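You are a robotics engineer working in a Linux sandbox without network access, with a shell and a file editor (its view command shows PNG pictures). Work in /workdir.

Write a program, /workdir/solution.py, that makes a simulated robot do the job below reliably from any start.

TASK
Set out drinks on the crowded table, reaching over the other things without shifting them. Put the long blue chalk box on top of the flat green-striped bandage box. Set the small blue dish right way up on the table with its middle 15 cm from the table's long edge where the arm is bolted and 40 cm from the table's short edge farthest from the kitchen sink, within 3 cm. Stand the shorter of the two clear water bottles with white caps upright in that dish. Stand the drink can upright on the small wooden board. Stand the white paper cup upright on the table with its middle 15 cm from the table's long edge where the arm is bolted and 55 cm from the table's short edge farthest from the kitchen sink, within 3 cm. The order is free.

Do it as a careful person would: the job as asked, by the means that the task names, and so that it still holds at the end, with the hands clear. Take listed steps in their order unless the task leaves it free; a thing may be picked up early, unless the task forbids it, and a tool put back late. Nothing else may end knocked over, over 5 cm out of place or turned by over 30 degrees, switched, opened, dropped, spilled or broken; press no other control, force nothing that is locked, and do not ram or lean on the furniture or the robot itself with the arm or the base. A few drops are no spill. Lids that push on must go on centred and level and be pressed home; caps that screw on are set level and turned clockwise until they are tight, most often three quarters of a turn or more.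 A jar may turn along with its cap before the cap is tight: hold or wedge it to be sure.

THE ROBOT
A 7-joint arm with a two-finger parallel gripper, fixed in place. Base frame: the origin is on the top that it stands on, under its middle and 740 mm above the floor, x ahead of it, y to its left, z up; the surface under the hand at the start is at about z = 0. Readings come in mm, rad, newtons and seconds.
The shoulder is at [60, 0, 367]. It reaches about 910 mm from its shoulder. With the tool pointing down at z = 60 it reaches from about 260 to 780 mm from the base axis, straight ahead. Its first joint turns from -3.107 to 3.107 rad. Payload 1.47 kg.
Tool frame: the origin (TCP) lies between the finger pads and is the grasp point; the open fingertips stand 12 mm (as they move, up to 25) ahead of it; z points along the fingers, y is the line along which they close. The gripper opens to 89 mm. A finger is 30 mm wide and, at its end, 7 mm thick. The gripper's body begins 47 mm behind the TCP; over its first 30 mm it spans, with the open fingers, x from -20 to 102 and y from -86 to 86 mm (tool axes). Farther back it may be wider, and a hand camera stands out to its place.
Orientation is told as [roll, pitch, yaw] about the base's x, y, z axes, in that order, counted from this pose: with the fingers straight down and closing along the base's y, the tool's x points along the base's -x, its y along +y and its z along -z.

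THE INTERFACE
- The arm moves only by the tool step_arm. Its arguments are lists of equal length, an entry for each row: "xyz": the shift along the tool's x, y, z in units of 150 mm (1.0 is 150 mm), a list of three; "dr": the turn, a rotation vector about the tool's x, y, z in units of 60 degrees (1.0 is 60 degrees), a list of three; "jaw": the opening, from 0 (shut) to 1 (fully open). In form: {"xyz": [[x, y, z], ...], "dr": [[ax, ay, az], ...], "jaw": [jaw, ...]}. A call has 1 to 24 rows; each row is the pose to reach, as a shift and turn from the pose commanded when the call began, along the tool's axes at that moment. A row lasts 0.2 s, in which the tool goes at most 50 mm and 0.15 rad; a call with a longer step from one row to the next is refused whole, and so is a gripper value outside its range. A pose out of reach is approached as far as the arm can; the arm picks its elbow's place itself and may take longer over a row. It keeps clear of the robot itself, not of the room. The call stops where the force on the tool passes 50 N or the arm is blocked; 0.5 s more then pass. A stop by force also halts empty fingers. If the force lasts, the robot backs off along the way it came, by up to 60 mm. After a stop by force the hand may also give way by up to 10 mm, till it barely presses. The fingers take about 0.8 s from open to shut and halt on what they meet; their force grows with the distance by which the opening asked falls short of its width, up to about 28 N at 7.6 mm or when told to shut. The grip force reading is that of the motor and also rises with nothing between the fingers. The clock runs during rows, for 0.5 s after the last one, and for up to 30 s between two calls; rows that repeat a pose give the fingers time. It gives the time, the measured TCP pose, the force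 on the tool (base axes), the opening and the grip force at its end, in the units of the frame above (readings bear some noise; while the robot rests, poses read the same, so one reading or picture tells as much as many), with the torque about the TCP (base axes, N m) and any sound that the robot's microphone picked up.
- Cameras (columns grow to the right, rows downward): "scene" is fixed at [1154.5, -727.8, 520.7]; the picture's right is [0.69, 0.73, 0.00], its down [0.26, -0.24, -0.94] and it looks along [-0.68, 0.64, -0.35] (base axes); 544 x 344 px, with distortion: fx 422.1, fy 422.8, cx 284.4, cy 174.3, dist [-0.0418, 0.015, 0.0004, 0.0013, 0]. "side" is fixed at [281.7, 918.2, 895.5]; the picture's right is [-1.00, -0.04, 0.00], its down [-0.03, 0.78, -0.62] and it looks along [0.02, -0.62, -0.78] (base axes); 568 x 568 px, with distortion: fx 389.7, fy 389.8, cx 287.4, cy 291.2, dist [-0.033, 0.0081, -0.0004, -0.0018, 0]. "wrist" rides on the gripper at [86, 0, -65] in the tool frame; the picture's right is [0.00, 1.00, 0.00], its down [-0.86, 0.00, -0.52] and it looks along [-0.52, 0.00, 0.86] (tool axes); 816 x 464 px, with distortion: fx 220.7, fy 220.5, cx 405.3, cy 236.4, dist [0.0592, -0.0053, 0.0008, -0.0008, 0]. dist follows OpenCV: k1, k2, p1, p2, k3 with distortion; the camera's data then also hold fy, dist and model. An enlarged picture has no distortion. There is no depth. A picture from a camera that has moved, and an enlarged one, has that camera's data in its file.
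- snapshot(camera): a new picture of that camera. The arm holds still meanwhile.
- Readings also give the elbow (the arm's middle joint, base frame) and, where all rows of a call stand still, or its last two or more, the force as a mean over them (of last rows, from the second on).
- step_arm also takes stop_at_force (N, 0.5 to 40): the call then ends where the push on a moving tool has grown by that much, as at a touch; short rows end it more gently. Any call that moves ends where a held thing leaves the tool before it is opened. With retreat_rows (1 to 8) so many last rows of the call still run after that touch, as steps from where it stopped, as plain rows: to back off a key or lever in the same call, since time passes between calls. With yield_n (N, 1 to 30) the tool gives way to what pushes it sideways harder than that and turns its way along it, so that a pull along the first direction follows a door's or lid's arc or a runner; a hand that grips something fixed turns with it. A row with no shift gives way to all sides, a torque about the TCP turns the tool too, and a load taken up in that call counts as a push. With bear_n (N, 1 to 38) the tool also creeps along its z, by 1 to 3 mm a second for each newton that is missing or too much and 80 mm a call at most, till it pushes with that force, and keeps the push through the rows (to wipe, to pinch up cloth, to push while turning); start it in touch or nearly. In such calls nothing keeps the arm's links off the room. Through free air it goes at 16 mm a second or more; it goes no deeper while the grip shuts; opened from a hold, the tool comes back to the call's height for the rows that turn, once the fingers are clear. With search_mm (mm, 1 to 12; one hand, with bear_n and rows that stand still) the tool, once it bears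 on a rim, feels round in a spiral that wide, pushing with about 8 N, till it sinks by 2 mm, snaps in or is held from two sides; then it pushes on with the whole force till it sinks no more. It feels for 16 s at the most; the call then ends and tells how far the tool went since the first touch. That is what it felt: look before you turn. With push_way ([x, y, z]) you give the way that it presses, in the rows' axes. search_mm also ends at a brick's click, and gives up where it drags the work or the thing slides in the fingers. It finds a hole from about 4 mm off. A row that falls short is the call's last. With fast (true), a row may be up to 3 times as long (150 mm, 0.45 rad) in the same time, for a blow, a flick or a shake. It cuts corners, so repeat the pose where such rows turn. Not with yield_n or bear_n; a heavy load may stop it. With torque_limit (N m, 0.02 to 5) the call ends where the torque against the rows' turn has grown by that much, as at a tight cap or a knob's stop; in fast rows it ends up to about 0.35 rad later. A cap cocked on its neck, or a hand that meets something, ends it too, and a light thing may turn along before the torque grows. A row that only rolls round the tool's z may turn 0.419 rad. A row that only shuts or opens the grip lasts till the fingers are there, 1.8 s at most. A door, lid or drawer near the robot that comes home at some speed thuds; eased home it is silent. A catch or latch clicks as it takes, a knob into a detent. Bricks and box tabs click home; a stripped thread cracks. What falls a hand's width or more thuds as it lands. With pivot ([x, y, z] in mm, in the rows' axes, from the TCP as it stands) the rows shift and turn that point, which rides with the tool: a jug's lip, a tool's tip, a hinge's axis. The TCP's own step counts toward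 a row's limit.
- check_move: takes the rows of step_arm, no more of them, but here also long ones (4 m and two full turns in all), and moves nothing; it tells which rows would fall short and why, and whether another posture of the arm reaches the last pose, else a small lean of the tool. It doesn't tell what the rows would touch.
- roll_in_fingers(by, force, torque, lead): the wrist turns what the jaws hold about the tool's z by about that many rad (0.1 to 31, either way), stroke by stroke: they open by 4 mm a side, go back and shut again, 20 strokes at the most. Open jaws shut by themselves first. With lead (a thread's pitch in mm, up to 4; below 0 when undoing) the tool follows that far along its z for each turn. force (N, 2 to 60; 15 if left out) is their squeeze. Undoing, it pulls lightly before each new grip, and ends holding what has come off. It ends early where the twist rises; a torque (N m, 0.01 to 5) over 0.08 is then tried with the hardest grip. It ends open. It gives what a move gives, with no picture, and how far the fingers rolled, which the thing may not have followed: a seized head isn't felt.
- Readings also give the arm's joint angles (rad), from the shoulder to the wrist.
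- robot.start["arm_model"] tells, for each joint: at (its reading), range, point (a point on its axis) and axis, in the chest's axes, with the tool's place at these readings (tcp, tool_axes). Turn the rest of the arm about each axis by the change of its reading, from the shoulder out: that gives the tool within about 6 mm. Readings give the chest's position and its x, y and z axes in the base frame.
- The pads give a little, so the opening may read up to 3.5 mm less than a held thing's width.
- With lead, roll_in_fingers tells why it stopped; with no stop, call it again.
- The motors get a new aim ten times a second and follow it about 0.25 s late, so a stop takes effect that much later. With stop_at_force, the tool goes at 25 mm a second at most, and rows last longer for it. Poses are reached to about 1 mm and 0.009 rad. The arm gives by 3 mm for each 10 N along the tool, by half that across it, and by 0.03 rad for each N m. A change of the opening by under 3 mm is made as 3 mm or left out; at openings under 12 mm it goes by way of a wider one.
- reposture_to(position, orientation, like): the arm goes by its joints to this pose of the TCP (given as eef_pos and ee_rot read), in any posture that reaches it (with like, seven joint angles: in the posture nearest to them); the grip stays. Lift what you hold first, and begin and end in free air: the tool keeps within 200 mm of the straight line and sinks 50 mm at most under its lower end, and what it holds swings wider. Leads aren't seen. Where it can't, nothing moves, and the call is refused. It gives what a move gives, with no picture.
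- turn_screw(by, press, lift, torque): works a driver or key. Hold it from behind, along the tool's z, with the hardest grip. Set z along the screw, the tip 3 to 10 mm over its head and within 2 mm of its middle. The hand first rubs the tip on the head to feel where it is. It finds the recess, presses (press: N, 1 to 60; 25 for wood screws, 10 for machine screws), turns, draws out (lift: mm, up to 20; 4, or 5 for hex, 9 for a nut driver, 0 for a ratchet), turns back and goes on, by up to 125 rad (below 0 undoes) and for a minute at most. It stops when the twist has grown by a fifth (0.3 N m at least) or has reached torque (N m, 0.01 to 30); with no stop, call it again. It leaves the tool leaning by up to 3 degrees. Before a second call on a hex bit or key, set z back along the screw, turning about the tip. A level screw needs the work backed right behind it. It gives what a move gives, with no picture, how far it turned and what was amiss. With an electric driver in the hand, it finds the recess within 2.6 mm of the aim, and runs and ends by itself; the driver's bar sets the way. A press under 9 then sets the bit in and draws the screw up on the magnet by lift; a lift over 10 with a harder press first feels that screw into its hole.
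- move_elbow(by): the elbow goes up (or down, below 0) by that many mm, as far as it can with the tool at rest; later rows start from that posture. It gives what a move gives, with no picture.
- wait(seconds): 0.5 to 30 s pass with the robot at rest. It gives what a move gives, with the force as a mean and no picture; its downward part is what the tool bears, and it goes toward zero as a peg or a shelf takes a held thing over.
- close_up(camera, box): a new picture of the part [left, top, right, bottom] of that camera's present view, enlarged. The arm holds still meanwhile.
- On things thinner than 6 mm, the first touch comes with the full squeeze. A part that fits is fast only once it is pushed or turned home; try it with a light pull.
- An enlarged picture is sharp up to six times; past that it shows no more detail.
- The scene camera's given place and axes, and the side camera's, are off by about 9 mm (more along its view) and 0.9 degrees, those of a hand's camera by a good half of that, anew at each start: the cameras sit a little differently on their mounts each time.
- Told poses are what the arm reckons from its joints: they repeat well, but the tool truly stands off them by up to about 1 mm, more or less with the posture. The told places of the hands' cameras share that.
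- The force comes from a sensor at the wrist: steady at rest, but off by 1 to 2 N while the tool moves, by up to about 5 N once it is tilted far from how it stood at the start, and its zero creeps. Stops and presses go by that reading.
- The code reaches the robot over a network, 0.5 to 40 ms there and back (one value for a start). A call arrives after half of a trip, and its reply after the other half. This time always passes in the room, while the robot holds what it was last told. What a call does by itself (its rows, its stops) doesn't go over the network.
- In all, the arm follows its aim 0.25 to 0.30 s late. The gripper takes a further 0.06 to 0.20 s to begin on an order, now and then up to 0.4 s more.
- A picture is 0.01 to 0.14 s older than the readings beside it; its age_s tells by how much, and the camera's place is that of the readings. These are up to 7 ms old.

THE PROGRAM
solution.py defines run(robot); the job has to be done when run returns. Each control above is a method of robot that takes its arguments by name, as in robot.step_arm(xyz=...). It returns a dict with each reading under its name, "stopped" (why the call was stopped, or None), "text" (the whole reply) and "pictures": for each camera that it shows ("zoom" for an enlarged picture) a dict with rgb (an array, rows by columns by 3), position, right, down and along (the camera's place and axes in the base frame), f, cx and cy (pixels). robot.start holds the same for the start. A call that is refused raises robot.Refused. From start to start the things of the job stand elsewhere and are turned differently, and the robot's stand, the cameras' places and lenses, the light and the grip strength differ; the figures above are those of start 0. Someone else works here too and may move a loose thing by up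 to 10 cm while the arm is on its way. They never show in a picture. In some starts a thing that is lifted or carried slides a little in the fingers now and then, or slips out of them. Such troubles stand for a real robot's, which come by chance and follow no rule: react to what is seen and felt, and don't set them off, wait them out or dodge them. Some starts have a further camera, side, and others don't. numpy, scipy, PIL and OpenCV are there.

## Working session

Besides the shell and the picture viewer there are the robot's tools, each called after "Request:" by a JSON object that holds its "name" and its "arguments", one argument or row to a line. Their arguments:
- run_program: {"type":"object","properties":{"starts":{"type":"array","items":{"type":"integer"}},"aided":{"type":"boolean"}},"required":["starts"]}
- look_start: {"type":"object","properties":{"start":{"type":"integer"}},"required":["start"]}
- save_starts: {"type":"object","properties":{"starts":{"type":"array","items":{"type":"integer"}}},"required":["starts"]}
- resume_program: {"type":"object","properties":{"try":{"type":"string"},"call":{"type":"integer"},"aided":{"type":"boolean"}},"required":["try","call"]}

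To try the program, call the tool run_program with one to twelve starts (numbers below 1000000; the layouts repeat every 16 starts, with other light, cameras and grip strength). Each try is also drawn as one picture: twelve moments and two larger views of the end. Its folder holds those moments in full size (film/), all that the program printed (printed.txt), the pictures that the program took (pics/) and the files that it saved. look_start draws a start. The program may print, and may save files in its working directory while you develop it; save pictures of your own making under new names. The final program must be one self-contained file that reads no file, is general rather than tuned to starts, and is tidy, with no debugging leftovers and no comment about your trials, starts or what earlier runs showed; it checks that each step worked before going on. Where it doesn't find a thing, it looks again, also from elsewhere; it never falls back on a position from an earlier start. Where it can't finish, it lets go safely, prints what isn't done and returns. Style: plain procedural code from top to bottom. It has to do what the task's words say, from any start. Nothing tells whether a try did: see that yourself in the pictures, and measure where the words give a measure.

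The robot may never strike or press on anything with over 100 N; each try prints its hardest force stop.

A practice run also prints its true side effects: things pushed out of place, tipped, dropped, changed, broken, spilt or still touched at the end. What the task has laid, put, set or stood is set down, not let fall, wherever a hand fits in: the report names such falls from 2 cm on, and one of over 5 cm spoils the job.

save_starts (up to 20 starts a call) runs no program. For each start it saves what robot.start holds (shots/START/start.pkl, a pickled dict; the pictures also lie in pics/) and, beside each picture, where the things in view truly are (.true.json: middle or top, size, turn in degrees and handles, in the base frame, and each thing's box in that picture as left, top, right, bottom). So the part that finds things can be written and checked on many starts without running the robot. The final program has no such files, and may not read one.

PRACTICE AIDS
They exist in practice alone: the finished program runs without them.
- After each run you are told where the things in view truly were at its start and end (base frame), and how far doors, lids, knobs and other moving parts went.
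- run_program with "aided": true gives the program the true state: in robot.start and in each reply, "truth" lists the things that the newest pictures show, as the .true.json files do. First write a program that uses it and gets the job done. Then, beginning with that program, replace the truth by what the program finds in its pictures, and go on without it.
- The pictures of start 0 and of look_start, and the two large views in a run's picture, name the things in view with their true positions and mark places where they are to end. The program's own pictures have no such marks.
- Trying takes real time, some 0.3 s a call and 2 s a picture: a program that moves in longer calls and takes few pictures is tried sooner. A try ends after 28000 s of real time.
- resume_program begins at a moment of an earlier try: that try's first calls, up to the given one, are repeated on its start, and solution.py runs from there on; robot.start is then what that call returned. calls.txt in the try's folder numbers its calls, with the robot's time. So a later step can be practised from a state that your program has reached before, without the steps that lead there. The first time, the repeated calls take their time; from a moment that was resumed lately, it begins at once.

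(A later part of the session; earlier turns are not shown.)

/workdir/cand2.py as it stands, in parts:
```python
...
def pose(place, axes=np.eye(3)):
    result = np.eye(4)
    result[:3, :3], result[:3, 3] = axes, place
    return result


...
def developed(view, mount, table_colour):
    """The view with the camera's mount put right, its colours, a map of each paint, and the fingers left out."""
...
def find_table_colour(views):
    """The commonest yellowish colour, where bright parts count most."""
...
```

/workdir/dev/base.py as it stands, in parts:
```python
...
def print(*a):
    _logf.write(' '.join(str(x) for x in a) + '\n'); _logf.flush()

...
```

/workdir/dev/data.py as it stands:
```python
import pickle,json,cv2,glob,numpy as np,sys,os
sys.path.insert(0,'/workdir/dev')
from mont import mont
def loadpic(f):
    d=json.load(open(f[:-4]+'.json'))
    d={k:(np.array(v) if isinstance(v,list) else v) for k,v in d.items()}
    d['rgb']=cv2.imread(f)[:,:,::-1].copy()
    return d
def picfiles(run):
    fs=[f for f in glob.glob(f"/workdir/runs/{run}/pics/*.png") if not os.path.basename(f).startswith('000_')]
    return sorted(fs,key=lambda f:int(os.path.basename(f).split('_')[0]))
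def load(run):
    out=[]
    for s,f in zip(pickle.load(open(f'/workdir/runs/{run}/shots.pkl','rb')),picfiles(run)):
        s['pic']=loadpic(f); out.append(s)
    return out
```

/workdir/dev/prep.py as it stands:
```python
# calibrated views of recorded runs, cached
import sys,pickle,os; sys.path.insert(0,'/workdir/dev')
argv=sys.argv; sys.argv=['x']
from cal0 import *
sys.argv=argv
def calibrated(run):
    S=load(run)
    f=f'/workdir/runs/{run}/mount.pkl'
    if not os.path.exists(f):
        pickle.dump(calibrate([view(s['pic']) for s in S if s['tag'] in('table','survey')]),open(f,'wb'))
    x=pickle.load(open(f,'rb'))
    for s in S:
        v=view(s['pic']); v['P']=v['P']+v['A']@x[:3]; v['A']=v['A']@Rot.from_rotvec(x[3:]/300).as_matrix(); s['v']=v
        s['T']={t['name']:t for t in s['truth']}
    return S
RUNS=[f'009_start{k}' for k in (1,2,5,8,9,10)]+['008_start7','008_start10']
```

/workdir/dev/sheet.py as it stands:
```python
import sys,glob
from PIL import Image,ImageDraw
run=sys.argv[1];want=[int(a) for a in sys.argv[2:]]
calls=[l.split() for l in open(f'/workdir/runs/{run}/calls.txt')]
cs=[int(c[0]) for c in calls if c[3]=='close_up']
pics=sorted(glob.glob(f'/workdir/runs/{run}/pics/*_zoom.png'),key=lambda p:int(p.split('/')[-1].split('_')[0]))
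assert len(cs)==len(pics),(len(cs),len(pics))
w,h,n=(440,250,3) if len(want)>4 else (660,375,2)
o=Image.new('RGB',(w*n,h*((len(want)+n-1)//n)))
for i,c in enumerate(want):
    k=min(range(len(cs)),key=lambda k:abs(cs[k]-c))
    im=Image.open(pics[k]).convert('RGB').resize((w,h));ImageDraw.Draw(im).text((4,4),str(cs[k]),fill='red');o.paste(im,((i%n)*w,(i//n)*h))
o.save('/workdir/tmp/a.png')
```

Request:
{"name": "run_program", "arguments": {
  "starts": [320,321,322,323,325,327,329,334]
}}

```text
start 320: the program ran to its end; ended at 432 s after 353 calls; force stops 0; side effects: none; picture: runs/026_start320/film.png
truly, at the start (base frame, mm): blue chalk box middle [491.0, 172.0, 43.0], turned 43.0 degrees; bandage box middle [661.0, 355.0, 31.0], turned 33.0 degrees; blue dish middle [549.0, 240.0, 24.0], turned 45.0 degrees; bare table strip top [120.0, 120.0, 0.0], turned 45.0 degrees; small water bottle middle [769.0, 328.0, 63.0], turned -5.0 degrees; drink can middle [322.0, 25.0, 53.0], turned 104.0 degrees; small wooden board middle [509.0, 195.0, 6.0], turned 45.0 degrees; paper cup middle [756.0, -130.0, 80.0], turned 18.0 degrees; low grey mug middle [503.0, 6.0, 32.0], turned 70.0 degrees; marker cap middle [384.0, -217.0, 72.0], turned -24.0 degrees; green cup middle [441.0, -157.0, 29.0], turned -139.0 degrees; white mug middle [549.0, -95.0, 42.0], turned -128.0 degrees; vitamin bottle cap middle [582.0, -155.0, 71.0], turned 150.0 degrees; green cup middle [596.0, 55.0, 29.0], turned 100.0 degrees; toothbrush middle [649.0, -57.0, 69.0], turned 72.0 degrees; red tin lid middle [640.0, -75.0, 52.0], turned to -0.0 degrees (shut 0.0, open 108.0)
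truly, at the end (base frame, mm): blue chalk box middle [660.0, 352.0, 59.0], turned 33.0 degrees; bandage box middle [661.0, 355.0, 31.0], turned 33.0 degrees; blue dish middle [306.0, 265.0, 13.0], turned -115.0 degrees; bare table strip top [120.0, 120.0, 0.0], turned 45.0 degrees; small water bottle middle [307.0, 262.0, 67.0], turned 30.0 degrees; drink can middle [510.0, 194.0, 64.0], turned 122.0 degrees; small wooden board middle [509.0, 195.0, 6.0], turned 45.0 degrees; paper cup middle [208.0, 159.0, 35.0], turned -136.0 degrees; red wooden block middle [609.0, 281.0, 21.0], turned 45.0 degrees; small water bottle cap middle [307.0, 262.0, 128.0], turned 30.0 degrees; large glasses case lid middle [682.0, 162.0, 45.0], turned to -0.0 degrees (shut 0.0, open 108.0); white memo pad middle [666.0, 346.0, 10.0], turned 37.0 degrees; large glasses case middle [682.0, 162.0, 14.0], turned -17.0 degrees; green cup middle [596.0, 55.0, 29.0], turned 100.0 degrees; water bottle cap middle [850.0, 230.0, 186.0], turned 10.0 degrees; green cup middle [779.0, 232.0, 29.0], turned -72.0 degrees
truly, parts that move: red tin lid turns from 0 (shut) to 108 (open) degrees: -0 at the start, -0 to -0 on the way, -0 at the end; flashlight switch slides from 0 (shut) to 7 (open) mm: -0 at the start, -0 to -0 on the way, -0 at the end; thick catalog cover turns from 0 (shut) to 175 (open) degrees: -0 at the start, -0 to -0 on the way, -0 at the end; large glasses case lid turns from 0 (shut) to 108 (open) degrees: -0 at the start, -0 to -0 on the way, -0 at the end; phone lid turns from 0 (shut) to 155 (open) degrees: -0 at the start, -0 to -0 on the way, -0 at the end
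The chalk box is in its place.
The blue dish is in its place.
The drink can is in its place.
The paper cup is in its place.
The short water bottle is in its place.

start 321: the program ran to its end; ended at 422 s after 353 calls; force stops 0; side effects: none; picture: runs/026_start321/film.png
truly, at the start (base frame, mm): blue chalk box middle [491.0, 172.0, 43.0], turned 43.0 degrees; bandage box middle [661.0, 355.0, 31.0], turned 33.0 degrees; blue dish middle [549.0, 240.0, 24.0], turned 45.0 degrees; bare table strip top [120.0, 120.0, 0.0], turned 45.0 degrees; small water bottle middle [769.0, 328.0, 63.0], turned -5.0 degrees; drink can middle [307.0, 109.0, 53.0], turned -79.0 degrees; small wooden board middle [509.0, 195.0, 6.0], turned 45.0 degrees; paper cup middle [756.0, -130.0, 80.0], turned 18.0 degrees; red wooden block middle [609.0, 281.0, 21.0], turned 45.0 degrees
truly, at the end (base frame, mm): blue chalk box middle [659.0, 354.0, 59.0], turned 33.0 degrees; bandage box middle [660.0, 355.0, 31.0], turned 33.0 degrees; blue dish middle [304.0, 269.0, 13.0], turned -112.0 degrees; bare table strip top [120.0, 120.0, 0.0], turned 45.0 degrees; small water bottle middle [306.0, 271.0, 67.0], turned 24.0 degrees; drink can middle [508.0, 195.0, 64.0], turned -78.0 degrees; small wooden board middle [509.0, 195.0, 6.0], turned 45.0 degrees; paper cup middle [215.0, 163.0, 35.0], turned -74.0 degrees; small water bottle cap middle [306.0, 271.0, 128.0], turned 24.0 degrees; red wooden block middle [609.0, 281.0, 21.0], turned 45.0 degrees; large glasses case lid middle [682.0, 162.0, 45.0], turned to -0.0 degrees (shut 0.0, open 108.0); white memo pad middle [666.0, 346.0, 10.0], turned 37.0 degrees; large glasses case middle [682.0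, 162.0, 14.0], turned -17.0 degrees; green cup middle [596.0, 55.0, 29.0], turned 100.0 degrees; water bottle cap middle [850.0, 230.0, 186.0], turned 10.0 degrees; green cup middle [779.0, 232.0, 29.0], turned -72.0 degrees
truly, parts that move: flashlight switch slides from 0 (shut) to 7 (open) mm: -0 at the start, -0 to -0 on the way, -0 at the end; red tin lid turns from 0 (shut) to 108 (open) degrees: -0 at the start, -0 to -0 on the way, -0 at the end; thick catalog cover turns from 0 (shut) to 175 (open) degrees: -0 at the start, -0 to -0 on the way, -0 at the end; large glasses case lid turns from 0 (shut) to 108 (open) degrees: -0 at the start, -0 to -0 on the way, -0 at the end; phone lid turns from 0 (shut) to 155 (open) degrees: -0 at the start, -0 to -0 on the way, -0 at the end
The chalk box is in its place.
The blue dish is in its place.
The drink can is in its place.
The paper cup is in its place.
The short water bottle is in its place.

start 322: the program ran to its end; ended at 454 s after 367 calls; force stops 0; side effects: none; picture: runs/026_start322/film.png
truly, at the start (base frame, mm): blue chalk box middle [526.0, 207.0, 43.0], turned 43.0 degrees; bandage box middle [696.0, 390.0, 31.0], turned 33.0 degrees; blue dish middle [584.0, 276.0, 24.0], turned 45.0 degrees; bare table strip top [156.0, 156.0, 0.0], turned 45.0 degrees; small water bottle middle [805.0, 363.0, 63.0], turned -5.0 degrees; drink can middle [376.0, 197.0, 53.0], turned 137.0 degrees; small wooden board middle [545.0, 230.0, 6.0], turned 45.0 degrees; paper cup middle [791.0, -94.0, 80.0], turned 18.0 degrees; marker cap middle [419.0, -182.0, 72.0], turned -24.0 degrees; vitamin bottle cap middle [617.0, -120.0, 71.0], turned 150.0 degrees; green cup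 middle [477.0, -122.0, 29.0], turned -139.0 degrees; flashlight switch middle [539.0, -221.0, 60.0], slid to -0.0 (shut 0.0, open 7.0); white mug middle [584.0, -60.0, 42.0], turned -128.0 degrees; flashlight middle [550.0, -223.0, 47.0], turned 146.0 degrees; green marker middle [407.0, -218.0, 47.0], turned -24.0 degrees; low grey mug middle [538.0, 41.0, 32.0], turned 70.0 degrees
truly, at the end (base frame, mm): blue chalk box middle [694.0, 389.0, 59.0], turned 33.0 degrees; bandage box middle [696.0, 390.0, 31.0], turned 33.0 degrees; blue dish middle [339.0, 303.0, 13.0], turned 51.0 degrees; bare table strip top [156.0, 156.0, 0.0], turned 45.0 degrees; small water bottle middle [338.0, 304.0, 67.0], turned 17.0 degrees; drink can middle [544.0, 231.0, 64.0], turned 131.0 degrees; small wooden board middle [545.0, 230.0, 6.0], turned 45.0 degrees; paper cup middle [231.0, 197.0, 35.0], turned -135.0 degrees; red wooden block middle [644.0, 316.0, 21.0], turned 45.0 degrees; small water bottle cap middle [338.0, 304.0, 128.0], turned 17.0 degrees; large glasses case lid middle [718.0, 197.0, 45.0], turned to -0.0 degrees (shut 0.0, open 108.0); white memo pad middle [702.0, 382.0, 10.0], turned 37.0 degrees; large glasses case middle [718.0, 197.0, 14.0], turned -17.0 degrees; green cup middle [632.0, 91.0, 29.0], turned 100.0 degrees; water bottle cap middle [885.0, 266.0, 186.0], turned 10.0 degrees; green cup middle [815.0, 268.0, 29.0], turned -72.0 degrees
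truly, parts that move: flashlight switch slides from 0 (shut) to 7 (open) mm: -0 at the start, -0 to -0 on the way, -0 at the end; red tin lid turns from 0 (shut) to 108 (open) degrees: -0 at the start, -0 to -0 on the way, -0 at the end; thick catalog cover turns from 0 (shut) to 175 (open) degrees: -0 at the start, -0 to -0 on the way, -0 at the end; large glasses case lid turns from 0 (shut) to 108 (open) degrees: -0 at the start, -0 to -0 on the way, -0 at the end; phone lid turns from 0 (shut) to 155 (open) degrees: -0 at the start, -0 to -0 on the way, -0 at the end
The chalk box is in its place.
The blue dish is in its place.
The drink can is in its place.
The paper cup is in its place.
The short water bottle is in its place.

start 323: the program ran to its end; ended at 47 s after 34 calls; force stops 0; side effects: blue box doesn't lie flat; picture: runs/026_start323/film.png
truly, at the start (base frame, mm): blue chalk box middle [491.0, 172.0, 43.0], turned 43.0 degrees; bandage box middle [661.0, 355.0, 31.0], turned 33.0 degrees; blue dish middle [549.0, 240.0, 24.0], turned 45.0 degrees; bare table strip top [120.0, 120.0, 0.0], turned 45.0 degrees; small water bottle middle [769.0, 328.0, 63.0], turned -5.0 degrees; drink can middle [338.0, 126.0, 53.0], turned -17.0 degrees; small wooden board middle [509.0, 195.0, 6.0], turned 45.0 degrees; paper cup middle [756.0, -130.0, 80.0], turned 18.0 degrees
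truly, at the end (base frame, mm): blue chalk box middle [491.0, 172.0, 43.0], turned 43.0 degrees; bandage box middle [661.0, 355.0, 31.0], turned 33.0 degrees; blue dish middle [549.0, 240.0, 24.0], turned 45.0 degrees; bare table strip top [120.0, 120.0, 0.0], turned 45.0 degrees; small water bottle middle [769.0, 328.0, 63.0], turned -5.0 degrees; drink can middle [338.0, 126.0, 53.0], turned -17.0 degrees; small wooden board middle [509.0, 195.0, 6.0], turned 45.0 degrees; paper cup middle [756.0, -130.0, 80.0], turned 18.0 degrees; berry drink bottle cap middle [134.0, -262.0, 123.0], turned 25.0 degrees; cherry drink bottle cap middle [200.0, -301.0, 145.0], turned 60.0 degrees; blue beaker middle [38.0, -358.0, 55.0], turned 47.0 degrees; pink beaker middle [37.0, -359.0, 48.0], turned 47.0 degrees; green lid middle [-19.0, -571.0, 56.0], turned 75.0 degrees; yellow beaker middle [37.0, -360.0, 40.0], turned 46.0 degrees; red cloth middle [-74.0, -441.0, 17.0], its own corners [[10.0, -506.0, 14.0], [-132.0, -521.0, 6.0], [-128.0, -536.0, 21.0], [-8.0, -531.0, 3.0]], 19% lying open; clear bottle cap middle [99.0, -676.0, 145.0], turned 55.0 degrees
truly, parts that move: flashlight switch slides from 0 (shut) to 7 (open) mm: -0 at the start, -0 to -0 on the way, -0 at the end; red tin lid turns from 0 (shut) to 108 (open) degrees: -0 at the start, -0 to -0 on the way, -0 at the end
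Nothing is done: the table's edges were not found.

start 325: the program ran to its end; ended at 455 s after 378 calls; force stops 0; side effects: none; picture: runs/026_start325/film.png
truly, at the start (base frame, mm): blue chalk box middle [526.0, 207.0, 43.0], turned 43.0 degrees; bandage box middle [696.0, 390.0, 31.0], turned 33.0 degrees; blue dish middle [584.0, 276.0, 24.0], turned 45.0 degrees; bare table strip top [156.0, 156.0, 0.0], turned 45.0 degrees; small water bottle middle [805.0, 363.0, 63.0], turned -5.0 degrees; drink can middle [338.0, 61.0, 53.0], turned -171.0 degrees; small wooden board middle [544.0, 231.0, 6.0], turned 45.0 degrees; paper cup middle [791.0, -94.0, 80.0], turned 18.0 degrees
truly, at the end (base frame, mm): blue chalk box middle [694.0, 389.0, 59.0], turned 33.0 degrees; bandage box middle [696.0, 390.0, 31.0], turned 33.0 degrees; blue dish middle [339.0, 301.0, 13.0], turned 64.0 degrees; bare table strip top [156.0, 156.0, 0.0], turned 45.0 degrees; small water bottle middle [338.0, 303.0, 67.0], turned 17.0 degrees; drink can middle [543.0, 229.0, 64.0], turned -158.0 degrees; small wooden board middle [544.0, 231.0, 6.0], turned 45.0 degrees; paper cup middle [234.0, 195.0, 35.0], turned -78.0 degrees; red wooden block middle [644.0, 316.0, 21.0], turned 45.0 degrees; small water bottle cap middle [338.0, 303.0, 128.0], turned 17.0 degrees; large glasses case lid middle [718.0, 197.0, 45.0], turned to -0.0 degrees (shut 0.0, open 108.0); white memo pad middle [701.0, 382.0, 10.0], turned 37.0 degrees; large glasses case middle [718.0, 197.0, 14.0], turned -17.0 degrees; green cup middle [632.0, 91.0, 29.0], turned 100.0 degrees; water bottle cap middle [885.0, 266.0, 186.0], turned 10.0 degrees; green cup middle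 [815.0, 268.0, 29.0], turned -72.0 degrees
truly, parts that move: flashlight switch slides from 0 (shut) to 7 (open) mm: -0 at the start, -0 to -0 on the way, -0 at the end; red tin lid turns from 0 (shut) to 108 (open) degrees: -0 at the start, -0 to -0 on the way, -0 at the end; thick catalog cover turns from 0 (shut) to 175 (open) degrees: -0 at the start, -0 to -0 on the way, -0 at the end; large glasses case lid turns from 0 (shut) to 108 (open) degrees: -0 at the start, -0 to -0 on the way, -0 at the end; phone lid turns from 0 (shut) to 155 (open) degrees: -0 at the start, -0 to -0 on the way, -0 at the end
The chalk box is in its place.
The blue dish is in its place.
The drink can is in its place.
The paper cup is in its place.
The short water bottle is in its place.

start 327: the program ran to its end; ended at 526 s after 432 calls; force stops 0; side effects: none; picture: runs/026_start327/film.png
truly, at the start (base frame, mm): blue chalk box middle [519.0, -226.0, 43.0], turned -2.0 degrees; bandage box middle [768.0, -216.0, 31.0], turned -12.0 degrees; blue dish middle [608.0, -218.0, 24.0], turned 0.0 degrees; bare table strip top [220.0, 0.0, 0.0], turned 0.0 degrees; small water bottle middle [826.0, -312.0, 63.0], turned -50.0 degrees; drink can middle [273.0, -130.0, 53.0], turned -9.0 degrees; small wooden board middle [548.0, -222.0, 6.0], turned 0.0 degrees; paper cup middle [493.0, -626.0, 80.0], turned -27.0 degrees; low grey mug middle [410.0, -351.0, 32.0], turned 25.0 degrees; green cup middle [511.0, -382.0, 29.0], turned 55.0 degrees; large glasses case lid middle [647.0, -368.0, 45.0], turned to -0.0 degrees (shut 0.0, open 108.0); red wooden block middle [679.0, -232.0, 21.0], turned 0.0 degrees; large glasses case middle [647.0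, -368.0, 14.0], turned -62.0 degrees; toothbrush middle [469.0, -500.0, 69.0], turned 27.0 degrees; white mug middle [371.0, -455.0, 42.0], turned -173.0 degrees; red tin lid middle [449.0, -505.0, 52.0], turned to -0.0 degrees (shut 0.0, open 108.0)
truly, at the end (base frame, mm): blue chalk box middle [763.0, -215.0, 59.0], turned 168.0 degrees; bandage box middle [768.0, -216.0, 31.0], turned -12.0 degrees; blue dish middle [454.0, -24.0, 13.0], turned 19.0 degrees; bare table strip top [220.0, 0.0, 0.0], turned 0.0 degrees; small water bottle middle [453.0, -24.0, 67.0], turned -31.0 degrees; drink can middle [548.0, -223.0, 64.0], turned 1.0 degrees; small wooden board middle [548.0, -222.0, 6.0], turned 0.0 degrees; paper cup middle [304.0, -24.0, 35.0], turned -132.0 degrees; small water bottle cap middle [453.0, -24.0, 128.0], turned -31.0 degrees; red wooden block middle [679.0, -232.0, 21.0], turned 0.0 degrees; large glasses case lid middle [647.0, -368.0, 45.0], turned to -0.0 degrees (shut 0.0, open 108.0); white memo pad middle [766.0, -226.0, 10.0], turned -8.0 degrees; large glasses case middle [647.0, -368.0, 14.0], turned -62.0 degrees; green cup middle [511.0, -382.0, 29.0], turned 55.0 degrees; water bottle cap middle [814.0, -438.0, 186.0], turned -35.0 degrees; green cup middle [766.0, -387.0, 29.0], turned -117.0 degrees
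truly, parts that move: large glasses case lid turns from 0 (shut) to 108 (open) degrees: -0 at the start, -0 to -0 on the way, -0 at the end; red tin lid turns from 0 (shut) to 108 (open) degrees: -0 at the start, -0 to -0 on the way, -0 at the end; flashlight switch slides from 0 (shut) to 7 (open) mm: -0 at the start, -0 to -0 on the way, -0 at the end; thick catalog cover turns from 0 (shut) to 175 (open) degrees: -0 at the start, -0 to -0 on the way, -0 at the end; phone lid turns from 0 (shut) to 155 (open) degrees: -0 at the start, -0 to -0 on the way, -0 at the end
The chalk box is in its place.
The blue dish is in its place.
The drink can is in its place.
The paper cup is in its place.
The short water bottle is in its place.

start 329: the program ran to its end; ended at 443 s after 370 calls; force stops 0; side effects: none; picture: runs/026_start329/film.png
truly, at the start (base frame, mm): blue chalk box middle [226.0, 469.0, 43.0], turned 88.0 degrees; bandage box middle [216.0, 718.0, 31.0], turned 78.0 degrees; blue dish middle [218.0, 558.0, 24.0], turned 90.0 degrees; bare table strip top [0.0, 170.0, 0.0], turned 90.0 degrees; small water bottle middle [312.0, 776.0, 63.0], turned 40.0 degrees; drink can middle [242.0, 181.0, 53.0], turned 23.0 degrees; small wooden board middle [222.0, 498.0, 6.0], turned 90.0 degrees; paper cup middle [626.0, 443.0, 80.0], turned 63.0 degrees; low grey mug middle [351.0, 360.0, 32.0], turned 115.0 degrees; white mug middle [455.0, 321.0, 42.0], turned -83.0 degrees; green cup middle [423.0, 201.0, 29.0], turned -94.0 degrees; marker cap middle [425.0, 118.0, 72.0], turned 21.0 degrees; vitamin bottle cap middle [521.0, 302.0, 71.0], turned -165.0 degrees; green cup middle [382.0, 461.0, 29.0], turned 145.0 degrees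; toothbrush middle [500.0, 419.0, 69.0], turned 117.0 degrees; red tin lid middle [505.0, 399.0, 52.0], turned to -0.0 degrees (shut 0.0, open 108.0)
truly, at the end (base frame, mm): blue chalk box middle [214.0, 716.0, 59.0], turned 78.0 degrees; bandage box middle [216.0, 718.0, 31.0], turned 78.0 degrees; blue dish middle [25.0, 406.0, 13.0], turned 110.0 degrees; small water bottle middle [24.0, 407.0, 67.0], turned 64.0 degrees; drink can middle [220.0, 499.0, 64.0], turned 49.0 degrees; small wooden board middle [222.0, 498.0, 6.0], turned 90.0 degrees; paper cup middle [24.0, 273.0, 35.0], turned -27.0 degrees; red wooden block middle [232.0, 629.0, 21.0], turned 90.0 degrees; small water bottle cap middle [24.0, 407.0, 128.0], turned 64.0 degrees; large glasses case lid middle [368.0, 597.0, 45.0], turned to -0.0 degrees (shut 0.0, open 108.0); white memo pad middle [226.0, 716.0, 10.0], turned 82.0 degrees; large glasses case middle [368.0, 597.0, 14.0], turned 28.0 degrees; green cup middle [382.0, 461.0, 29.0], turned 145.0 degrees; water bottle cap middle [438.0, 764.0, 186.0], turned 55.0 degrees; green cup middle [386.0, 716.0, 29.0], turned -27.0 degrees; low grey mug middle [351.0, 360.0, 32.0], turned 115.0 degrees
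truly, parts that move: red tin lid turns from 0 (shut) to 108 (open) degrees: -0 at the start, -0 to -0 on the way, -0 at the end; flashlight switch slides from 0 (shut) to 7 (open) mm: -0 at the start, -0 to -0 on the way, -0 at the end; small glasses case lid turns from 0 (shut) to 108 (open) degrees: -0 at the start, -0 to -0 on the way, -0 at the end; thick catalog cover turns from 0 (shut) to 175 (open) degrees: -0 at the start, -0 to -0 on the way, -0 at the end; large glasses case lid turns from 0 (shut) to 108 (open) degrees: -0 at the start, -0 to -0 on the way, -0 at the end; phone lid turns from 0 (shut) to 155 (open) degrees: -0 at the start, -0 to -0 on the way, -0 at the end
The chalk box is in its place.
The blue dish is in its place.
The drink can is in its place.
The paper cup is in its place.
The short water bottle is in its place.

start 334: the program ran to its end; ended at 420 s after 354 calls; force stops 0; side effects: none; picture: runs/026_start334/film.png
truly, at the start (base frame, mm): blue chalk box middle [469.0, -226.0, 43.0], turned -2.0 degrees; bandage box middle [718.0, -216.0, 31.0], turned -12.0 degrees; blue dish middle [558.0, -218.0, 24.0], turned 0.0 degrees; bare table strip top [170.0, 0.0, 0.0], turned 0.0 degrees; small water bottle middle [776.0, -312.0, 63.0], turned -50.0 degrees; drink can middle [199.0, -135.0, 53.0], turned -45.0 degrees; small wooden board middle [498.0, -222.0, 6.0], turned 0.0 degrees; paper cup middle [443.0, -626.0, 80.0], turned -27.0 degrees; low grey mug middle [360.0, -351.0, 32.0], turned 25.0 degrees; green cup middle [461.0, -382.0, 29.0], turned 55.0 degrees; toothbrush middle [419.0, -500.0, 69.0], turned 27.0 degrees; white mug middle [321.0, -455.0, 42.0], turned -173.0 degrees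; red tin lid middle [399.0, -505.0, 52.0], turned to -0.0 degrees (shut 0.0, open 108.0); vitamin bottle cap middle [302.0, -521.0, 71.0], turned 105.0 degrees; large glasses case lid middle [597.0, -368.0, 45.0], turned to -0.0 degrees (shut 0.0, open 108.0); red tin middle [399.0, -505.0, 19.0], turned 29.0 degrees
truly, at the end (base frame, mm): blue chalk box middle [715.0, -214.0, 59.0], turned -12.0 degrees; bandage box middle [718.0, -216.0, 31.0], turned -12.0 degrees; blue dish middle [405.0, -24.0, 13.0], turned -159.0 degrees; bare table strip top [170.0, 0.0, 0.0], turned 0.0 degrees; small water bottle middle [406.0, -24.0, 67.0], turned -30.0 degrees; drink can middle [500.0, -222.0, 64.0], turned -28.0 degrees; small wooden board middle [498.0, -222.0, 6.0], turned 0.0 degrees; paper cup middle [256.0, -24.0, 35.0], turned 175.0 degrees; small water bottle cap middle [406.0, -24.0, 128.0], turned -30.0 degrees; red wooden block middle [629.0, -232.0, 21.0], turned 0.0 degrees; large glasses case lid middle [597.0, -368.0, 45.0], turned to -0.0 degrees (shut 0.0, open 108.0); white memo pad middle [716.0, -226.0, 10.0], turned -8.0 degrees; large glasses case middle [597.0, -368.0, 14.0], turned -62.0 degrees; green cup middle [461.0, -382.0, 29.0], turned 55.0 degrees; water bottle cap middle [764.0, -438.0, 186.0], turned -35.0 degrees; green cup middle [716.0, -387.0, 29.0], turned -117.0 degrees
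truly, parts that move: red tin lid turns from 0 (shut) to 108 (open) degrees: -0 at the start, -0 to -0 on the way, -0 at the end; large glasses case lid turns from 0 (shut) to 108 (open) degrees: -0 at the start, -0 to -0 on the way, -0 at the end; flashlight switch slides from 0 (shut) to 7 (open) mm: -0 at the start, -0 to -0 on the way, -0 at the end; thick catalog cover turns from 0 (shut) to 175 (open) degrees: -0 at the start, -0 to -0 on the way, -0 at the end; phone lid turns from 0 (shut) to 155 (open) degrees: -0 at the start, -0 to -0 on the way, -0 at the end
The chalk box is in its place.
The blue dish is in its place.
The drink can is in its place.
The paper cup is in its place.
The short water bottle is in its place.
```

```bash
cd /workdir; cat src/e_table.py; sed -n 1,110p src/c_match.py; awk '{printf "%s ", substr($4,1,1)}' runs/026_start323/calls.txt; python3 dev/sheet.py 026_start323 $(grep close_up runs/026_start323/calls.txt | cut -d' ' -f1)
```

```text
# ---------------------------------------------------------------- the camera's mount, the table and its clutter

def landmarks(view):
    """Rays (in the camera's axes) and descriptors of marks, found in the view as it would look from above."""
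    ticks = np.arange(-450, 450, 1.3)
    middle = onto_level(view, view.middle[None], 40)[0]
    pixels = project(view, middle + lattice(ticks, ticks, [0])[:, :, 0])
    grey = np.uint8(16 * np.sqrt(pick(cv2.cvtColor(view.rgb, cv2.COLOR_RGB2GRAY), pixels).astype(float)))
    clear = pick(cv2.erode(view.clear, np.ones((21, 21))), pixels)
    finder = cv2.SIFT_create(1500, contrastThreshold=0.02, enable_precise_upscale=True)
    marks, descriptors = finder.detectAndCompute(grey, clear)
    places = np.reshape([(1.3 * mark.pt[1] - 450, 1.3 * mark.pt[0] - 450, 0) for mark in marks], (-1, 3))
    return to_frame(view.eye, middle + places), descriptors


def find_mount(views):
    """The error of the hand camera's told pose, from making the rays to common marks meet."""
    marks, pairs = [landmarks(view) for view in views], []
    for a, b in combinations(range(len(views)), 2):
        if min(len(marks[a][0]), len(marks[b][0])) > 4:
            pairs += [(a, b, *marks[a][0][best.queryIdx], *marks[b][0][best.trainIdx])
                      for best, second in cv2.BFMatcher().knnMatch(marks[a][1], marks[b][1], k=2)
                      if best.distance < 0.7 * second.distance]
    pairs, told = np.reshape(pairs, (-1, 8)), np.array([view.told_eye for view in views])

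    def mount(error):
        return nudged(np.eye(4), [error * [1, 1, 1, 0.2, 0.2, 0.2]])[0]

    def gaps(error, rows):
        first, second = (told @ mount(error))[rows[:, :2].astype(int).T]
        across = np.cross(np.einsum("nij,nj->ni", first[:, :3, :3], rows[:, 2:5]),
                          np.einsum("nij,nj->ni", second[:, :3, :3], rows[:, 5:]))
        return np.einsum("ni,ni->n", (first - second)[:, :3, 3], across) / norm(across, axis=1)

    error = np.zeros(6)
    for limit, scale in ((25, 3), (4, 1), (2, 0.5)):
        rows = pairs[np.abs(gaps(error, pairs)) < limit]
        error = least_squares(lambda x: np.r_[gaps(x, rows), x / 10], error, loss="cauchy", f_scale=scale).x
    return mount(error)


def find_table_colour(views):
    """The commonest yellowish colour, where bright parts count most."""
    colours = np.vstack([log_colours(view.rgb)[::3, ::3].reshape(-1, 3) for view in views])
    colours = colours[(colours[:, 1] < -0.15) & (colours[:, 2] < np.log(235))]
    colours = colours[colours[:, 2] > np.percentile(colours[:, 2], 85) - 0.7]
    counts, reds, blues = np.histogram2d(colours[:, 0], colours[:, 1], 70, [(-0.35, 0.35), (-0.85, -0.15)],
                                         weights=np.exp(2 * colours[:, 2]))
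    red, blue = np.unravel_index(ndimage.gaussian_filter(counts, 2).argmax(), counts.shape)
    return np.median(colours[norm(colours[:, :2] - [reds[red], blues[blue]], axis=1) < 0.06], axis=0)


def find_table(views):
    """The table's frame, or None. Its origin is the corner of the arm's long edge and the far short edge.

    Seen from the arm's edge, the sink is beyond the table's right end, so the far end is the left one.
    The x axis points out over that end, and the y axis out over the arm's edge.
    """
    points = []
    for view in views:
        bare, floor = (cv2.morphologyEx(np.uint8(paint > 110) * view.clear, cv2.MORPH_OPEN, np.ones((5, 5)))
                       for paint in view.paints[:2])
        steps = cv2.Canny(cv2.GaussianBlur(view.rgb[..., 1], (0, 0), 1.0), 20, 30, L2gradient=True)
        border = steps & cv2.dilate(bare, np.ones((7, 7))) & cv2.dilate(floor, np.ones((15, 15)))
        points.append(onto_level(view, np.argwhere(border)[:, ::-1], 0))
    points = np.vstack(points)

    def edge(yaw, nearest, farthest):
        offsets = points @ heading(yaw)
        counts = ndimage.gaussian_filter1d(1.0 * np.histogram(offsets, np.arange(nearest, farthest))[0], 3)
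        offset = nearest + counts.argmax() + 0.5
        return counts.max(), offset, points[np.abs(offsets - offset) < 6]

    def strength(yaw):
        return edge(yaw, 300, 1200)[0] * edge(yaw + 90, 20, 280)[0]

    yaw = max(range(360), key=strength)
    yaw = max(yaw + np.arange(-1, 1, 0.1), key=strength)
    (_, end, on_end), (_, side, on_side) = edge(yaw, 300, 1200), edge(yaw + 90, 20, 280)
    table = pose(end * heading(yaw) + side * heading(yaw + 90), turn("z", yaw))
    seen = [np.histogram(to_frame(table, on)[:, axis], 20, (-200, 0))[0] for on, axis in ((on_side, 0), (on_end, 1))]
    return table if np.count_nonzero(seen, axis=1).min() > 12 else None


def smoothed(cost):
    """Semi-global matching: each cell's cost of each height, with that of steps from its neighbours."""
    total = np.zeros_like(cost)
    for quarter in range(4):
        rows, out = np.rot90(cost, quarter), np.rot90(total, quarter)
        path = np.zeros_like(rows[0])
        for k, row in enumerate(rows):
            path = row + np.minimum(np.minimum(path, ndimage.minimum_filter1d(path, 3) + 0.06), 0.5)
            path -= path.min(axis=1, keepdims=True)
            out[k] += path
    return total


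CELL = 4.0
MAP = lattice(np.arange(-1100, 200, CELL), np.arange(-920, 160, CELL), [0])[:, :, 0]    # in the table's frame


def find_heights(views, table):
    """For each cell of the map, the height at which the views agree and show no table or floor behind it."""
    levels, images, cost = np.arange(0, 160, 5), [], []
    backdrops = [view.paints[:2].max(axis=0) for view in views]
    for view in views:
        image = cv2.GaussianBlur(view.colours, (0, 0), 1.0)
        detail = image[..., 2] - cv2.GaussianBlur(image[..., 2], (0, 0), 5)
        images.append(np.dstack([image, detail]) * np.float32([14, 10, 2, 9]))
    for level in levels:
        points = np.float32(to_base(table, MAP + level * UP))
        looks, weights, empty = [], [], 0
        for view, image, backdrop in zip(views, images, backdrops):
            pixels, sight = project(view, points), np.float32(view.eye[:3, 3]) - points
            looks.append(pick(image, pixels))
            weights.append(pick(view.clear, pixels) * (sight[..., 2] / norm(sight, axis=2)) ** 3)
            empty = empty + weights[-1] * pick(backdrop, pixels) / 255
        total, count = 0.006, 0.01
        for a, b in combinations(range(len(views)), 2):
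            gap, weight = np.square(looks[a] - looks[b]) @ np.ones(4, np.float32), weights[a] * weights[b]
            total, count = total + weight * gap / (1 + gap), count + weight
        empty, raised = empty / (sum(weights) + 0.01), min(level / 15, 1)
        if level == 0:
            covered = np.clip(1 - 3 * empty, 0, 1) * (sum(weights) > 0.3)
        cost.append(total / count + raised * (0.5 + level / 150) * empty + 0.15 * (1 - raised) * covered
                    + 0.0012 * np.abs(level - 55 * covered))
    return ndimage.median_filter(levels[smoothed(np.dstack(cost)).argmin(axis=2)], 5).astype(np.float32)


def map_cells(table, points):
    cells = np.rint((to_frame(table, points) - MAP[0, 0])[..., :2] / CELL).astype(np.int32)
    return np.clip(cells, 0, np.int32(MAP.shape[:2]) - 1)


def widened(heights, by):
    return cv2.dilate(heights, cv2.getStructuringElement(cv2.MORPH_ELLIPSE, (2 * round(by / CELL) + 1,) * 2))


def footprint(table, points, margin=0):
    """The cells of the map under a body."""
    outline = cv2.convexHull(map_cells(table, points)[:, ::-1].copy())
    return widened(cv2.fillConvexPoly(np.zeros(MAP.shape[:2], np.uint8), outline, 1), margin) > 0


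def body(name, at):
    return to_base(at, SHAPES[name].hull)


def foot(name, at):
    return body(name, at)[:, 2].min()


def top(name, at):
    return body(name, at)[:, 2].max()


def clutter_heights(job, views):
    """The heights of all but the known things, which are drawn in where they are at the time."""
    heights = find_heights(views, job.table)
    for name, at in job.things.items():
        under = footprint(job.table, body(name, at), 12)
        heights[under] = np.minimum(heights[under], max(foot(name, at), 0))
    base_plate = lattice((-138, 138), (-123, 215), [0]).reshape(-1, 3)
    heights[footprint(job.table, base_plate, 40)] = 0
    heights[footprint(job.table, base_plate)] = 100
    return heights


def skyline(job, without):
    """The heights of all that is on the table, except for the named things."""
    heights = job.clutter.copy()
    for name, at in job.things.items():
        if name not in without:
            under = footprint(job.table, body(name, at))
            heights[under] = np.maximum(heights[under], top(name, at))
    return heights


def depth_in(job, heights, poses, points):
    """How deep a body's points reach into the heights, at each of its poses; below 0 it is clear."""
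    placed = points @ poses[:, :3, :3].transpose(0, 2, 1) + poses[:, None, :3, 3]
    cells = map_cells(job.table, placed)
    return (heights[..., cells[..., 0], cells[..., 1]] - placed[..., 2]).max(axis=-1)


# ---------------------------------------------------------------- finding things in pictures

def log_colours(rgb):
    red, green, blue = cv2.split(np.log(cv2.GaussianBlur(rgb.astype(np.float32), (0, 0), 1.0) + 4))
    return cv2.merge([red - green, blue - green, green])


def likeness(colours, paint):
    off = np.min([np.square(colours - middle) @ spread ** -2 for middle, spread in np.float32(PAINTS[paint])], axis=0)
    return 1 / (1 + off * off)


def project(view, points):
    local = to_frame(view.eye.astype(np.float32), points)
    return (local[..., :2] * (view.focal / np.maximum(local[..., 2:], 1)) + view.middle).astype(np.float32)


def onto_level(view, pixels, height):
    """The points at a given height that these pixels show."""
    rays = np.c_[(pixels - view.middle) / view.focal, np.ones(len(pixels))] @ view.eye[:3, :3].T
    return view.eye[:3, 3] + rays * (height - view.eye[2, 3]) / np.minimum(rays[:, 2:], -0.01)


def pick(image, pixels):
    return cv2.remap(image, pixels, None, cv2.INTER_LINEAR)


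def hiding(view, bodies):
    """The view with the parts marked as not clear that these bodies (sets of points) cover."""
    clear = view.clear.copy()
    for points in bodies:
        ahead = points[to_frame(view.eye, points)[:, 2] > 5]
        if len(ahead):
            outline = cv2.convexHull(project(view, ahead).astype(np.int32))
            cv2.polylines(cv2.fillConvexPoly(clear, outline, 0), [outline], True, 0, 7)
    return SimpleNamespace(**{**vars(view), "clear": clear})


def developed(view, mount, table_colour):
    """The view with the camera's mount put right, its colours, a map of each paint, and the fingers left out."""
    view = SimpleNamespace(**vars(view))
    view.eye = view.told_eye @ mount
    view.colours = log_colours(view.rgb) - np.float32(table_colour)
    view.paints = np.array([255 * likeness(view.colours, paint) for paint in PAINTS], np.uint8)
    return hiding(view, [to_base(view.tool, lattice(*box).reshape(-1, 3)) for box in finger_boxes(view.opening)])


def match(name, poses, views, blur):
    """How well the thing fits the views (0 to 1) at each of several poses near the first one."""
    thing = SHAPES[name]
    poses = np.asarray(poses, np.float32)
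    doubt = np.array([[300.0], [30.0]])     # surface and outline that count as not matched
    sums, weights = np.zeros((2, len(poses))), doubt.copy()
    for view in views:
        sight = np.float32(to_frame(poses[0], view.eye[:3, 3])) - thing.place
        facing = np.einsum("ij,ij->i", sight, thing.normal)
        seen = np.flatnonzero((facing > 0) & (np.einsum("ij,ij->i", sight, thing.beyond) < 0))
        if len(seen):
            seen = seen[pick(view.clear, project(view, to_base(poses[0], thing.place[None, seen])))[0] > 0]
        skin, rim = seen[thing.area[seen] > 0], seen[thing.area[seen] == 0]
        if not len(skin) or not len(rim):
            weights += 3 * doubt
            continue
        far = norm(sight, axis=1)
        inward = np.cross(sight[rim] / far[rim, None], thing.edge[rim])
        area, length = thing.area[skin] * facing[skin] / far[skin], norm(inward, axis=1) + 1e-6
        inward *= (np.maximum(blur, 1.5 * far[rim] / view.focal) / length)[:, None]
        points = np.vstack([thing.place[skin], thing.place[rim] + inward, thing.place[rim] - inward])
        pixels = project(view, points @ poses[:, :3, :3].transpose(0, 2, 1) + poses[:, None, :3, 3])
        inner, outer = np.split(pick(view.colours, pixels[:, len(skin):]), 2, axis=1)
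        change = np.square(inner - outer) @ np.float32([12, 8, 5])
        height, width = view.clear.shape
        pixels[..., 1] = np.clip(pixels[..., 1], 0, height - 1) + height * thing.paint[np.r_[skin, rim, rim]]
        painted = pick(view.paints.reshape(-1, width), pixels) / np.float32(255)
        on_skin, inside, outside = np.split(painted, [len(skin), len(skin) + len(rim)], axis=1)
        sums += [on_skin @ area, (change / (1 + change) * (1 + inside * (2 - outside)) / 3) @ length]
        weights += [[area.sum()], [length.sum()]]
    colour, outline = sums / weights
    return colour ** 0.35 * outline ** 0.65


def fit(name, start, views, freedom, blurs, count=80):
    """Improve a pose by a narrowing random search; the rows of freedom are the shifts and turns to try."""
    random = np.random.default_rng(0)
    spread, at = np.eye(len(freedom)), start
    for blur in blurs:
        tries = random.standard_normal((count // 2, len(freedom))) @ np.linalg.cholesky(spread).T
        tries = np.vstack([np.zeros(len(freedom)), tries, -tries])
        best = tries[np.argsort(-match(name, nudged(at, tries @ freedom), views, blur))[:10]]
        share = np.log(11 / np.arange(1, 11))
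        share /= share.sum()
        at = nudged(at, [share @ best @ freedom])[0]
        spread = 0.25 * spread + 0.7 * best.T @ (share[:, None] * best)
    return match(name, [at], views, blurs[-1])[0], at


def nudged(at, steps):
    steps = np.asarray(steps)
    poses = np.tile(at, (len(steps), 1, 1))
    poses[:, :3, 3] += steps[:, :3]
    poses[:, :3, :3] = Rotation.from_rotvec(steps[:, 3:], degrees=True).as_matrix() @ at[:3, :3]
    return poses


r w c r w c r w c r w c r r w c r s s s w c r r w c r w c r r w c 
```

View /workdir/tmp/a.png

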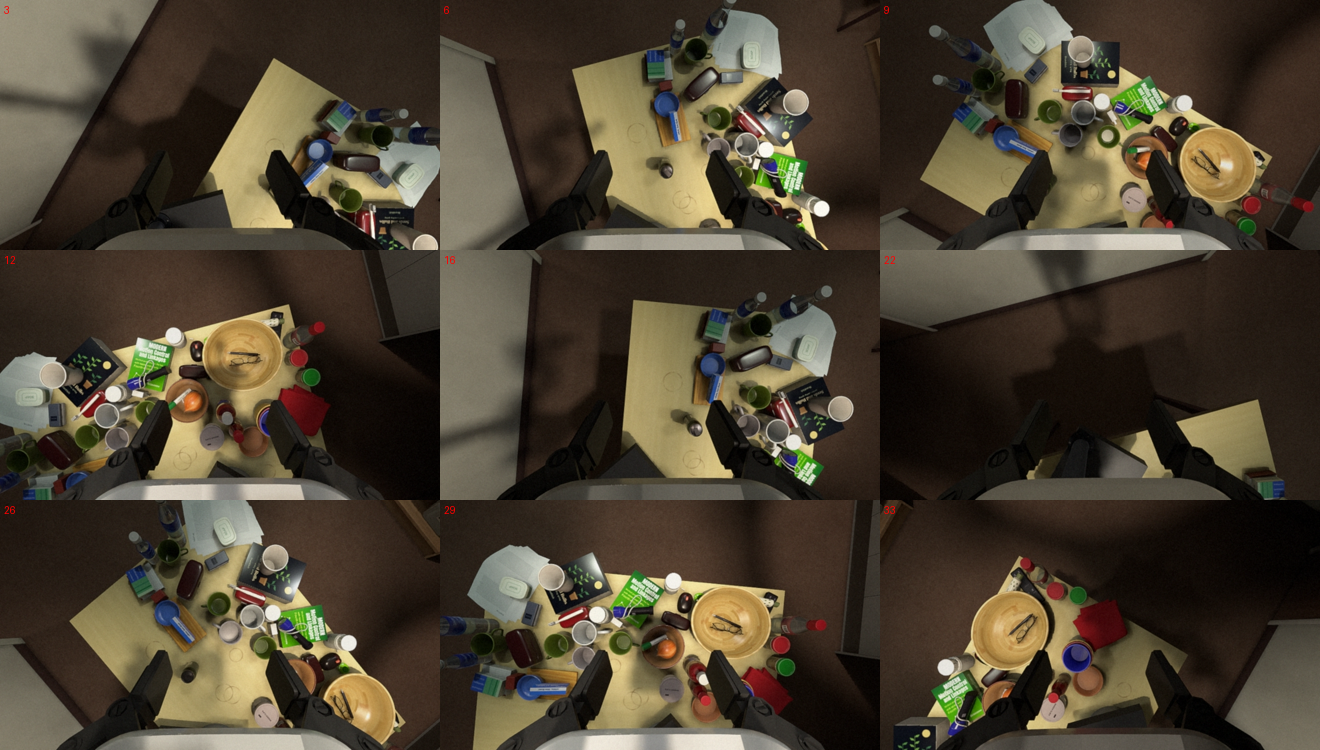

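```bash
cd /workdir; cat dev/lib.py; cat runs/026_start323/pics/003_zoom.json; ls runs/026_start323/pics; du -sh runs; ls runs | wc -l; ls shots | wc -l
```

```text
import sys,glob,time; sys.path.insert(0,'/workdir/dev')
from prep import calibrated,RUNS,mont
for _f in sorted(glob.glob('/workdir/src/*.py')): exec(compile(open(_f).read(),_f,'exec'))
TN={CHALK:'blue chalk box',BANDAGES:'bandage box',BOARD:'small wooden board',DISH:'blue dish',CAN:'drink can',CUP:'paper cup',BOTTLE:'small water bottle'}
def tpose(t): return pose(t['centre'],turn('ZY',t['yaw'],-t['tilt']))
def views_of(run,tags=None):
    S=calibrated(run);V=[];T={}
    for s in S[:11]: T.update(s['T'])
    for s in S:
        v=s['v'];T={**T,**s['T']}
        V.append(SimpleNamespace(rgb=v['rgb'],eye=pose(v['P'],v['A']),focal=np.float32(v['f']),middle=np.float32(v['c']),tool=pose(*s['pose']),opening=s['width'],tag=s['tag'],T=T))
    X=to_base(tpose(V[0].T[TN[BOARD]]),[[(x,y,-6) for x in(-100,0,100,200) for y in(200,250,300)]])
    c=np.vstack([pick(log_colours(v.rgb),project(v,X))[0] for v in V[:11]]);ref=np.median(c[c[:,2]>4],0)
    V=[v for v in V if tags is None or any(t in v.tag for t in tags)]
    for v in V: v.told_eye=v.eye;v.clear=np.pad(np.ones_like(v.rgb[3:-3,3:-3,0]),3)
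    global REF;REF=ref
    return [developed(v,np.eye(4),ref) for v in V]
def draw(v,name,at,im=None,col=(0,0,255),k=1):
    if im is None: im=cv2.resize((255*(v.rgb[:,:,::-1]/255)**.7).astype(np.uint8),None,fx=k,fy=k,interpolation=cv2.INTER_CUBIC)
    t=SHAPES[name];s=to_base(inv(at),v.eye[:3,3])-t.place
    m=((s*t.normal).sum(1)>0)&((s*t.beyond).sum(1)<0)&(t.area==0)
    for a,b in zip(*[(project(v,to_base(at,t.place[m]+g*t.edge[m]))+.5)*k-.5 for g in(-.25,.25)]):
        cv2.line(im,tuple(np.clip(a*16,-1e6,1e6).astype(int).tolist()),tuple(np.clip(b*16,-1e6,1e6).astype(int).tolist()),col,1,cv2.LINE_AA,4)
    return im
def crop(v,im,at,half=80,k=1,size=300):
    c=project(v,at[:3,3])*k;h=k*half*v.focal/max(30,(at[:3,3]-v.eye[:3,3])@v.eye[:3,2]);s=size/2/h
    return cv2.warpAffine(im,np.array([[s,0,size/2-s*c[0]],[0,s,size/2-s*c[1]]]),(size,size),flags=cv2.INTER_AREA)

def showmap(H,k=2): return cv2.resize(cv2.applyColorMap(np.clip(H.T[::-1]*1.25,0,255).astype(np.uint8),cv2.COLORMAP_TURBO),None,fx=k,fy=k,interpolation=0)

import pickle,os,json
from data import loadpic,picfiles
def shots_of(run):
    """undeveloped pictures of a new-format run, 1-based like the log"""
    start,calls=pickle.load(open(f'/workdir/runs/{run}/calls.pkl','rb'))
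    files=sorted(glob.glob(f'/workdir/runs/{run}/pics/*zoom*.png'),key=lambda f:int(os.path.basename(f).split('_')[0]));T={};out=[None];last=start
    for name,kw,r in calls:
        if r is None: continue
        T={**T,**{t['name']:t for t in r.get('truth') or []}}
        if name=='close_up':
            p=loadpic(files[len(out)-1]);rgb=p['rgb']
            out.append(SimpleNamespace(rgb=rgb,told_eye=pose(p['position'],Rotation.from_matrix(np.c_[p['right'],p['down'],p['along']]).as_matrix()),focal=np.float32(p['f']),middle=np.float32([p['cx'],p['cy']]),tool=measured_pose(last),opening=last['gripper_width'],clear=np.pad(np.ones_like(rgb[3:-3,3:-3,0]),3),T=T,tag=kw.get('_tag'),n=len(out)))
        elif 'eef_pos' in r: last=r
    return out
def run_of(run):
    S=shots_of(run);f=f'/workdir/runs/{run}/job.pkl'
    if not os.path.exists(f):
        c=find_table_colour(S[1:4]);m=find_mount([developed(s,np.eye(4),c) for s in S[1:13]])
        pickle.dump(dict(table_colour=c,mount=m,table=find_table([developed(s,m,c) for s in S[1:13]])),open(f,'wb'))
    job=SimpleNamespace(**pickle.load(open(f,'rb')));job.S=S
    job.V=lambda *ks:[developed(S[k],job.mount,job.table_colour) for k in ks]
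    return job
{"position": [179.8, 446.6, 519.6], "right": [0.9668, -0.2556, 0.0007], "down": [-0.2556, -0.9668, 0.0082], "along": [-0.0015, -0.0081, -1.0], "f": 229.8, "cx": 404.6, "cy": 233.9, "age_s": 0.072}000_scene.json
000_scene.png
000_side.json
000_side.png
000_wrist.json
000_wrist.png
003_zoom.json
003_zoom.png
007_zoom.json
007_zoom.png
010_zoom.json
010_zoom.png
014_zoom.json
014_zoom.png
019_zoom.json
019_zoom.png
028_zoom.json
028_zoom.png
033_zoom.json
033_zoom.png
036_zoom.json
036_zoom.png
041_zoom.json
041_zoom.png
4.0G	runs
80
56
```

```bash
cd /workdir; cat >> dev/lib.py <<'E'

_EYE=pose((86,0,-65),Rotation.from_matrix(np.c_[(0,1,0),(-.857,0,-.515),(-.515,0,.857)]).as_matrix())
def plain_shots(run,n=12):
    """first pictures of any run, fingers open"""
    out=[]
    for f in sorted(glob.glob(f'/workdir/runs/{run}/pics/*zoom*.png'),key=lambda f:int(os.path.basename(f).split('_')[0]))[:n]:
        p=loadpic(f);rgb=p['rgb'];eye=pose(p['position'],Rotation.from_matrix(np.c_[p['right'],p['down'],p['along']]).as_matrix())
        out.append(SimpleNamespace(rgb=rgb,told_eye=eye,focal=np.float32(p['f']),middle=np.float32([p['cx'],p['cy']]),tool=eye@inv(_EYE),opening=89,clear=np.pad(np.ones_like(rgb[3:-3,3:-3,0]),3)))
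    return out
E
cat > tmp/t.py <<'E'
exec(open('dev/lib.py').read())
S=plain_shots('026_start323')
for n in (3,6,9): print(find_table_colour(S[:n]))
c=find_table_colour(S[:3]);V=[developed(s,np.eye(4),c) for s in S[:3]]
rows=[]
for view in V[:2]:
    bare, floor = (cv2.morphologyEx(np.uint8(paint > 110) * view.clear, cv2.MORPH_OPEN, np.ones((5, 5))) for paint in view.paints[:2])
    im=view.rgb.copy();im[bare>0]=(0,200,0);im[floor>0]=(0,0,200)
    steps = cv2.Canny(cv2.GaussianBlur(view.rgb[..., 1], (0, 0), 1.0), 20, 30, L2gradient=True)
    border = steps & cv2.dilate(bare, np.ones((7, 7))) & cv2.dilate(floor, np.ones((15, 15)));im[border>0]=(255,0,0)
    rows.append(np.hstack([view.rgb,im]))
cv2.imwrite('tmp/a.png',np.vstack(rows)[...,::-1])
print(V[1].colours[150,230:270:3].round(2))
E
python3 tmp/t.py
```

```text
[ 0.04665613 -0.15825415  4.814908  ]
[ 0.04782844 -0.15905643  4.7239223 ]
[ 0.0481329  -0.15933323  4.710301  ]
[[ 0.21 -0.12 -1.01]
 [ 0.25 -0.08 -1.11]
 [ 0.24 -0.08 -1.14]
 [ 0.25 -0.11 -1.2 ]
 [ 0.23 -0.14 -1.19]
 [ 0.22 -0.11 -1.12]
 [ 0.21 -0.25 -1.15]
 [ 0.06 -0.22 -0.08]
 [ 0.04 -0.26  0.18]
 [ 0.04 -0.27  0.18]
 [ 0.05 -0.27  0.17]
 [ 0.05 -0.26  0.17]
 [ 0.04 -0.27  0.17]
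 [ 0.04 -0.27  0.18]]
```

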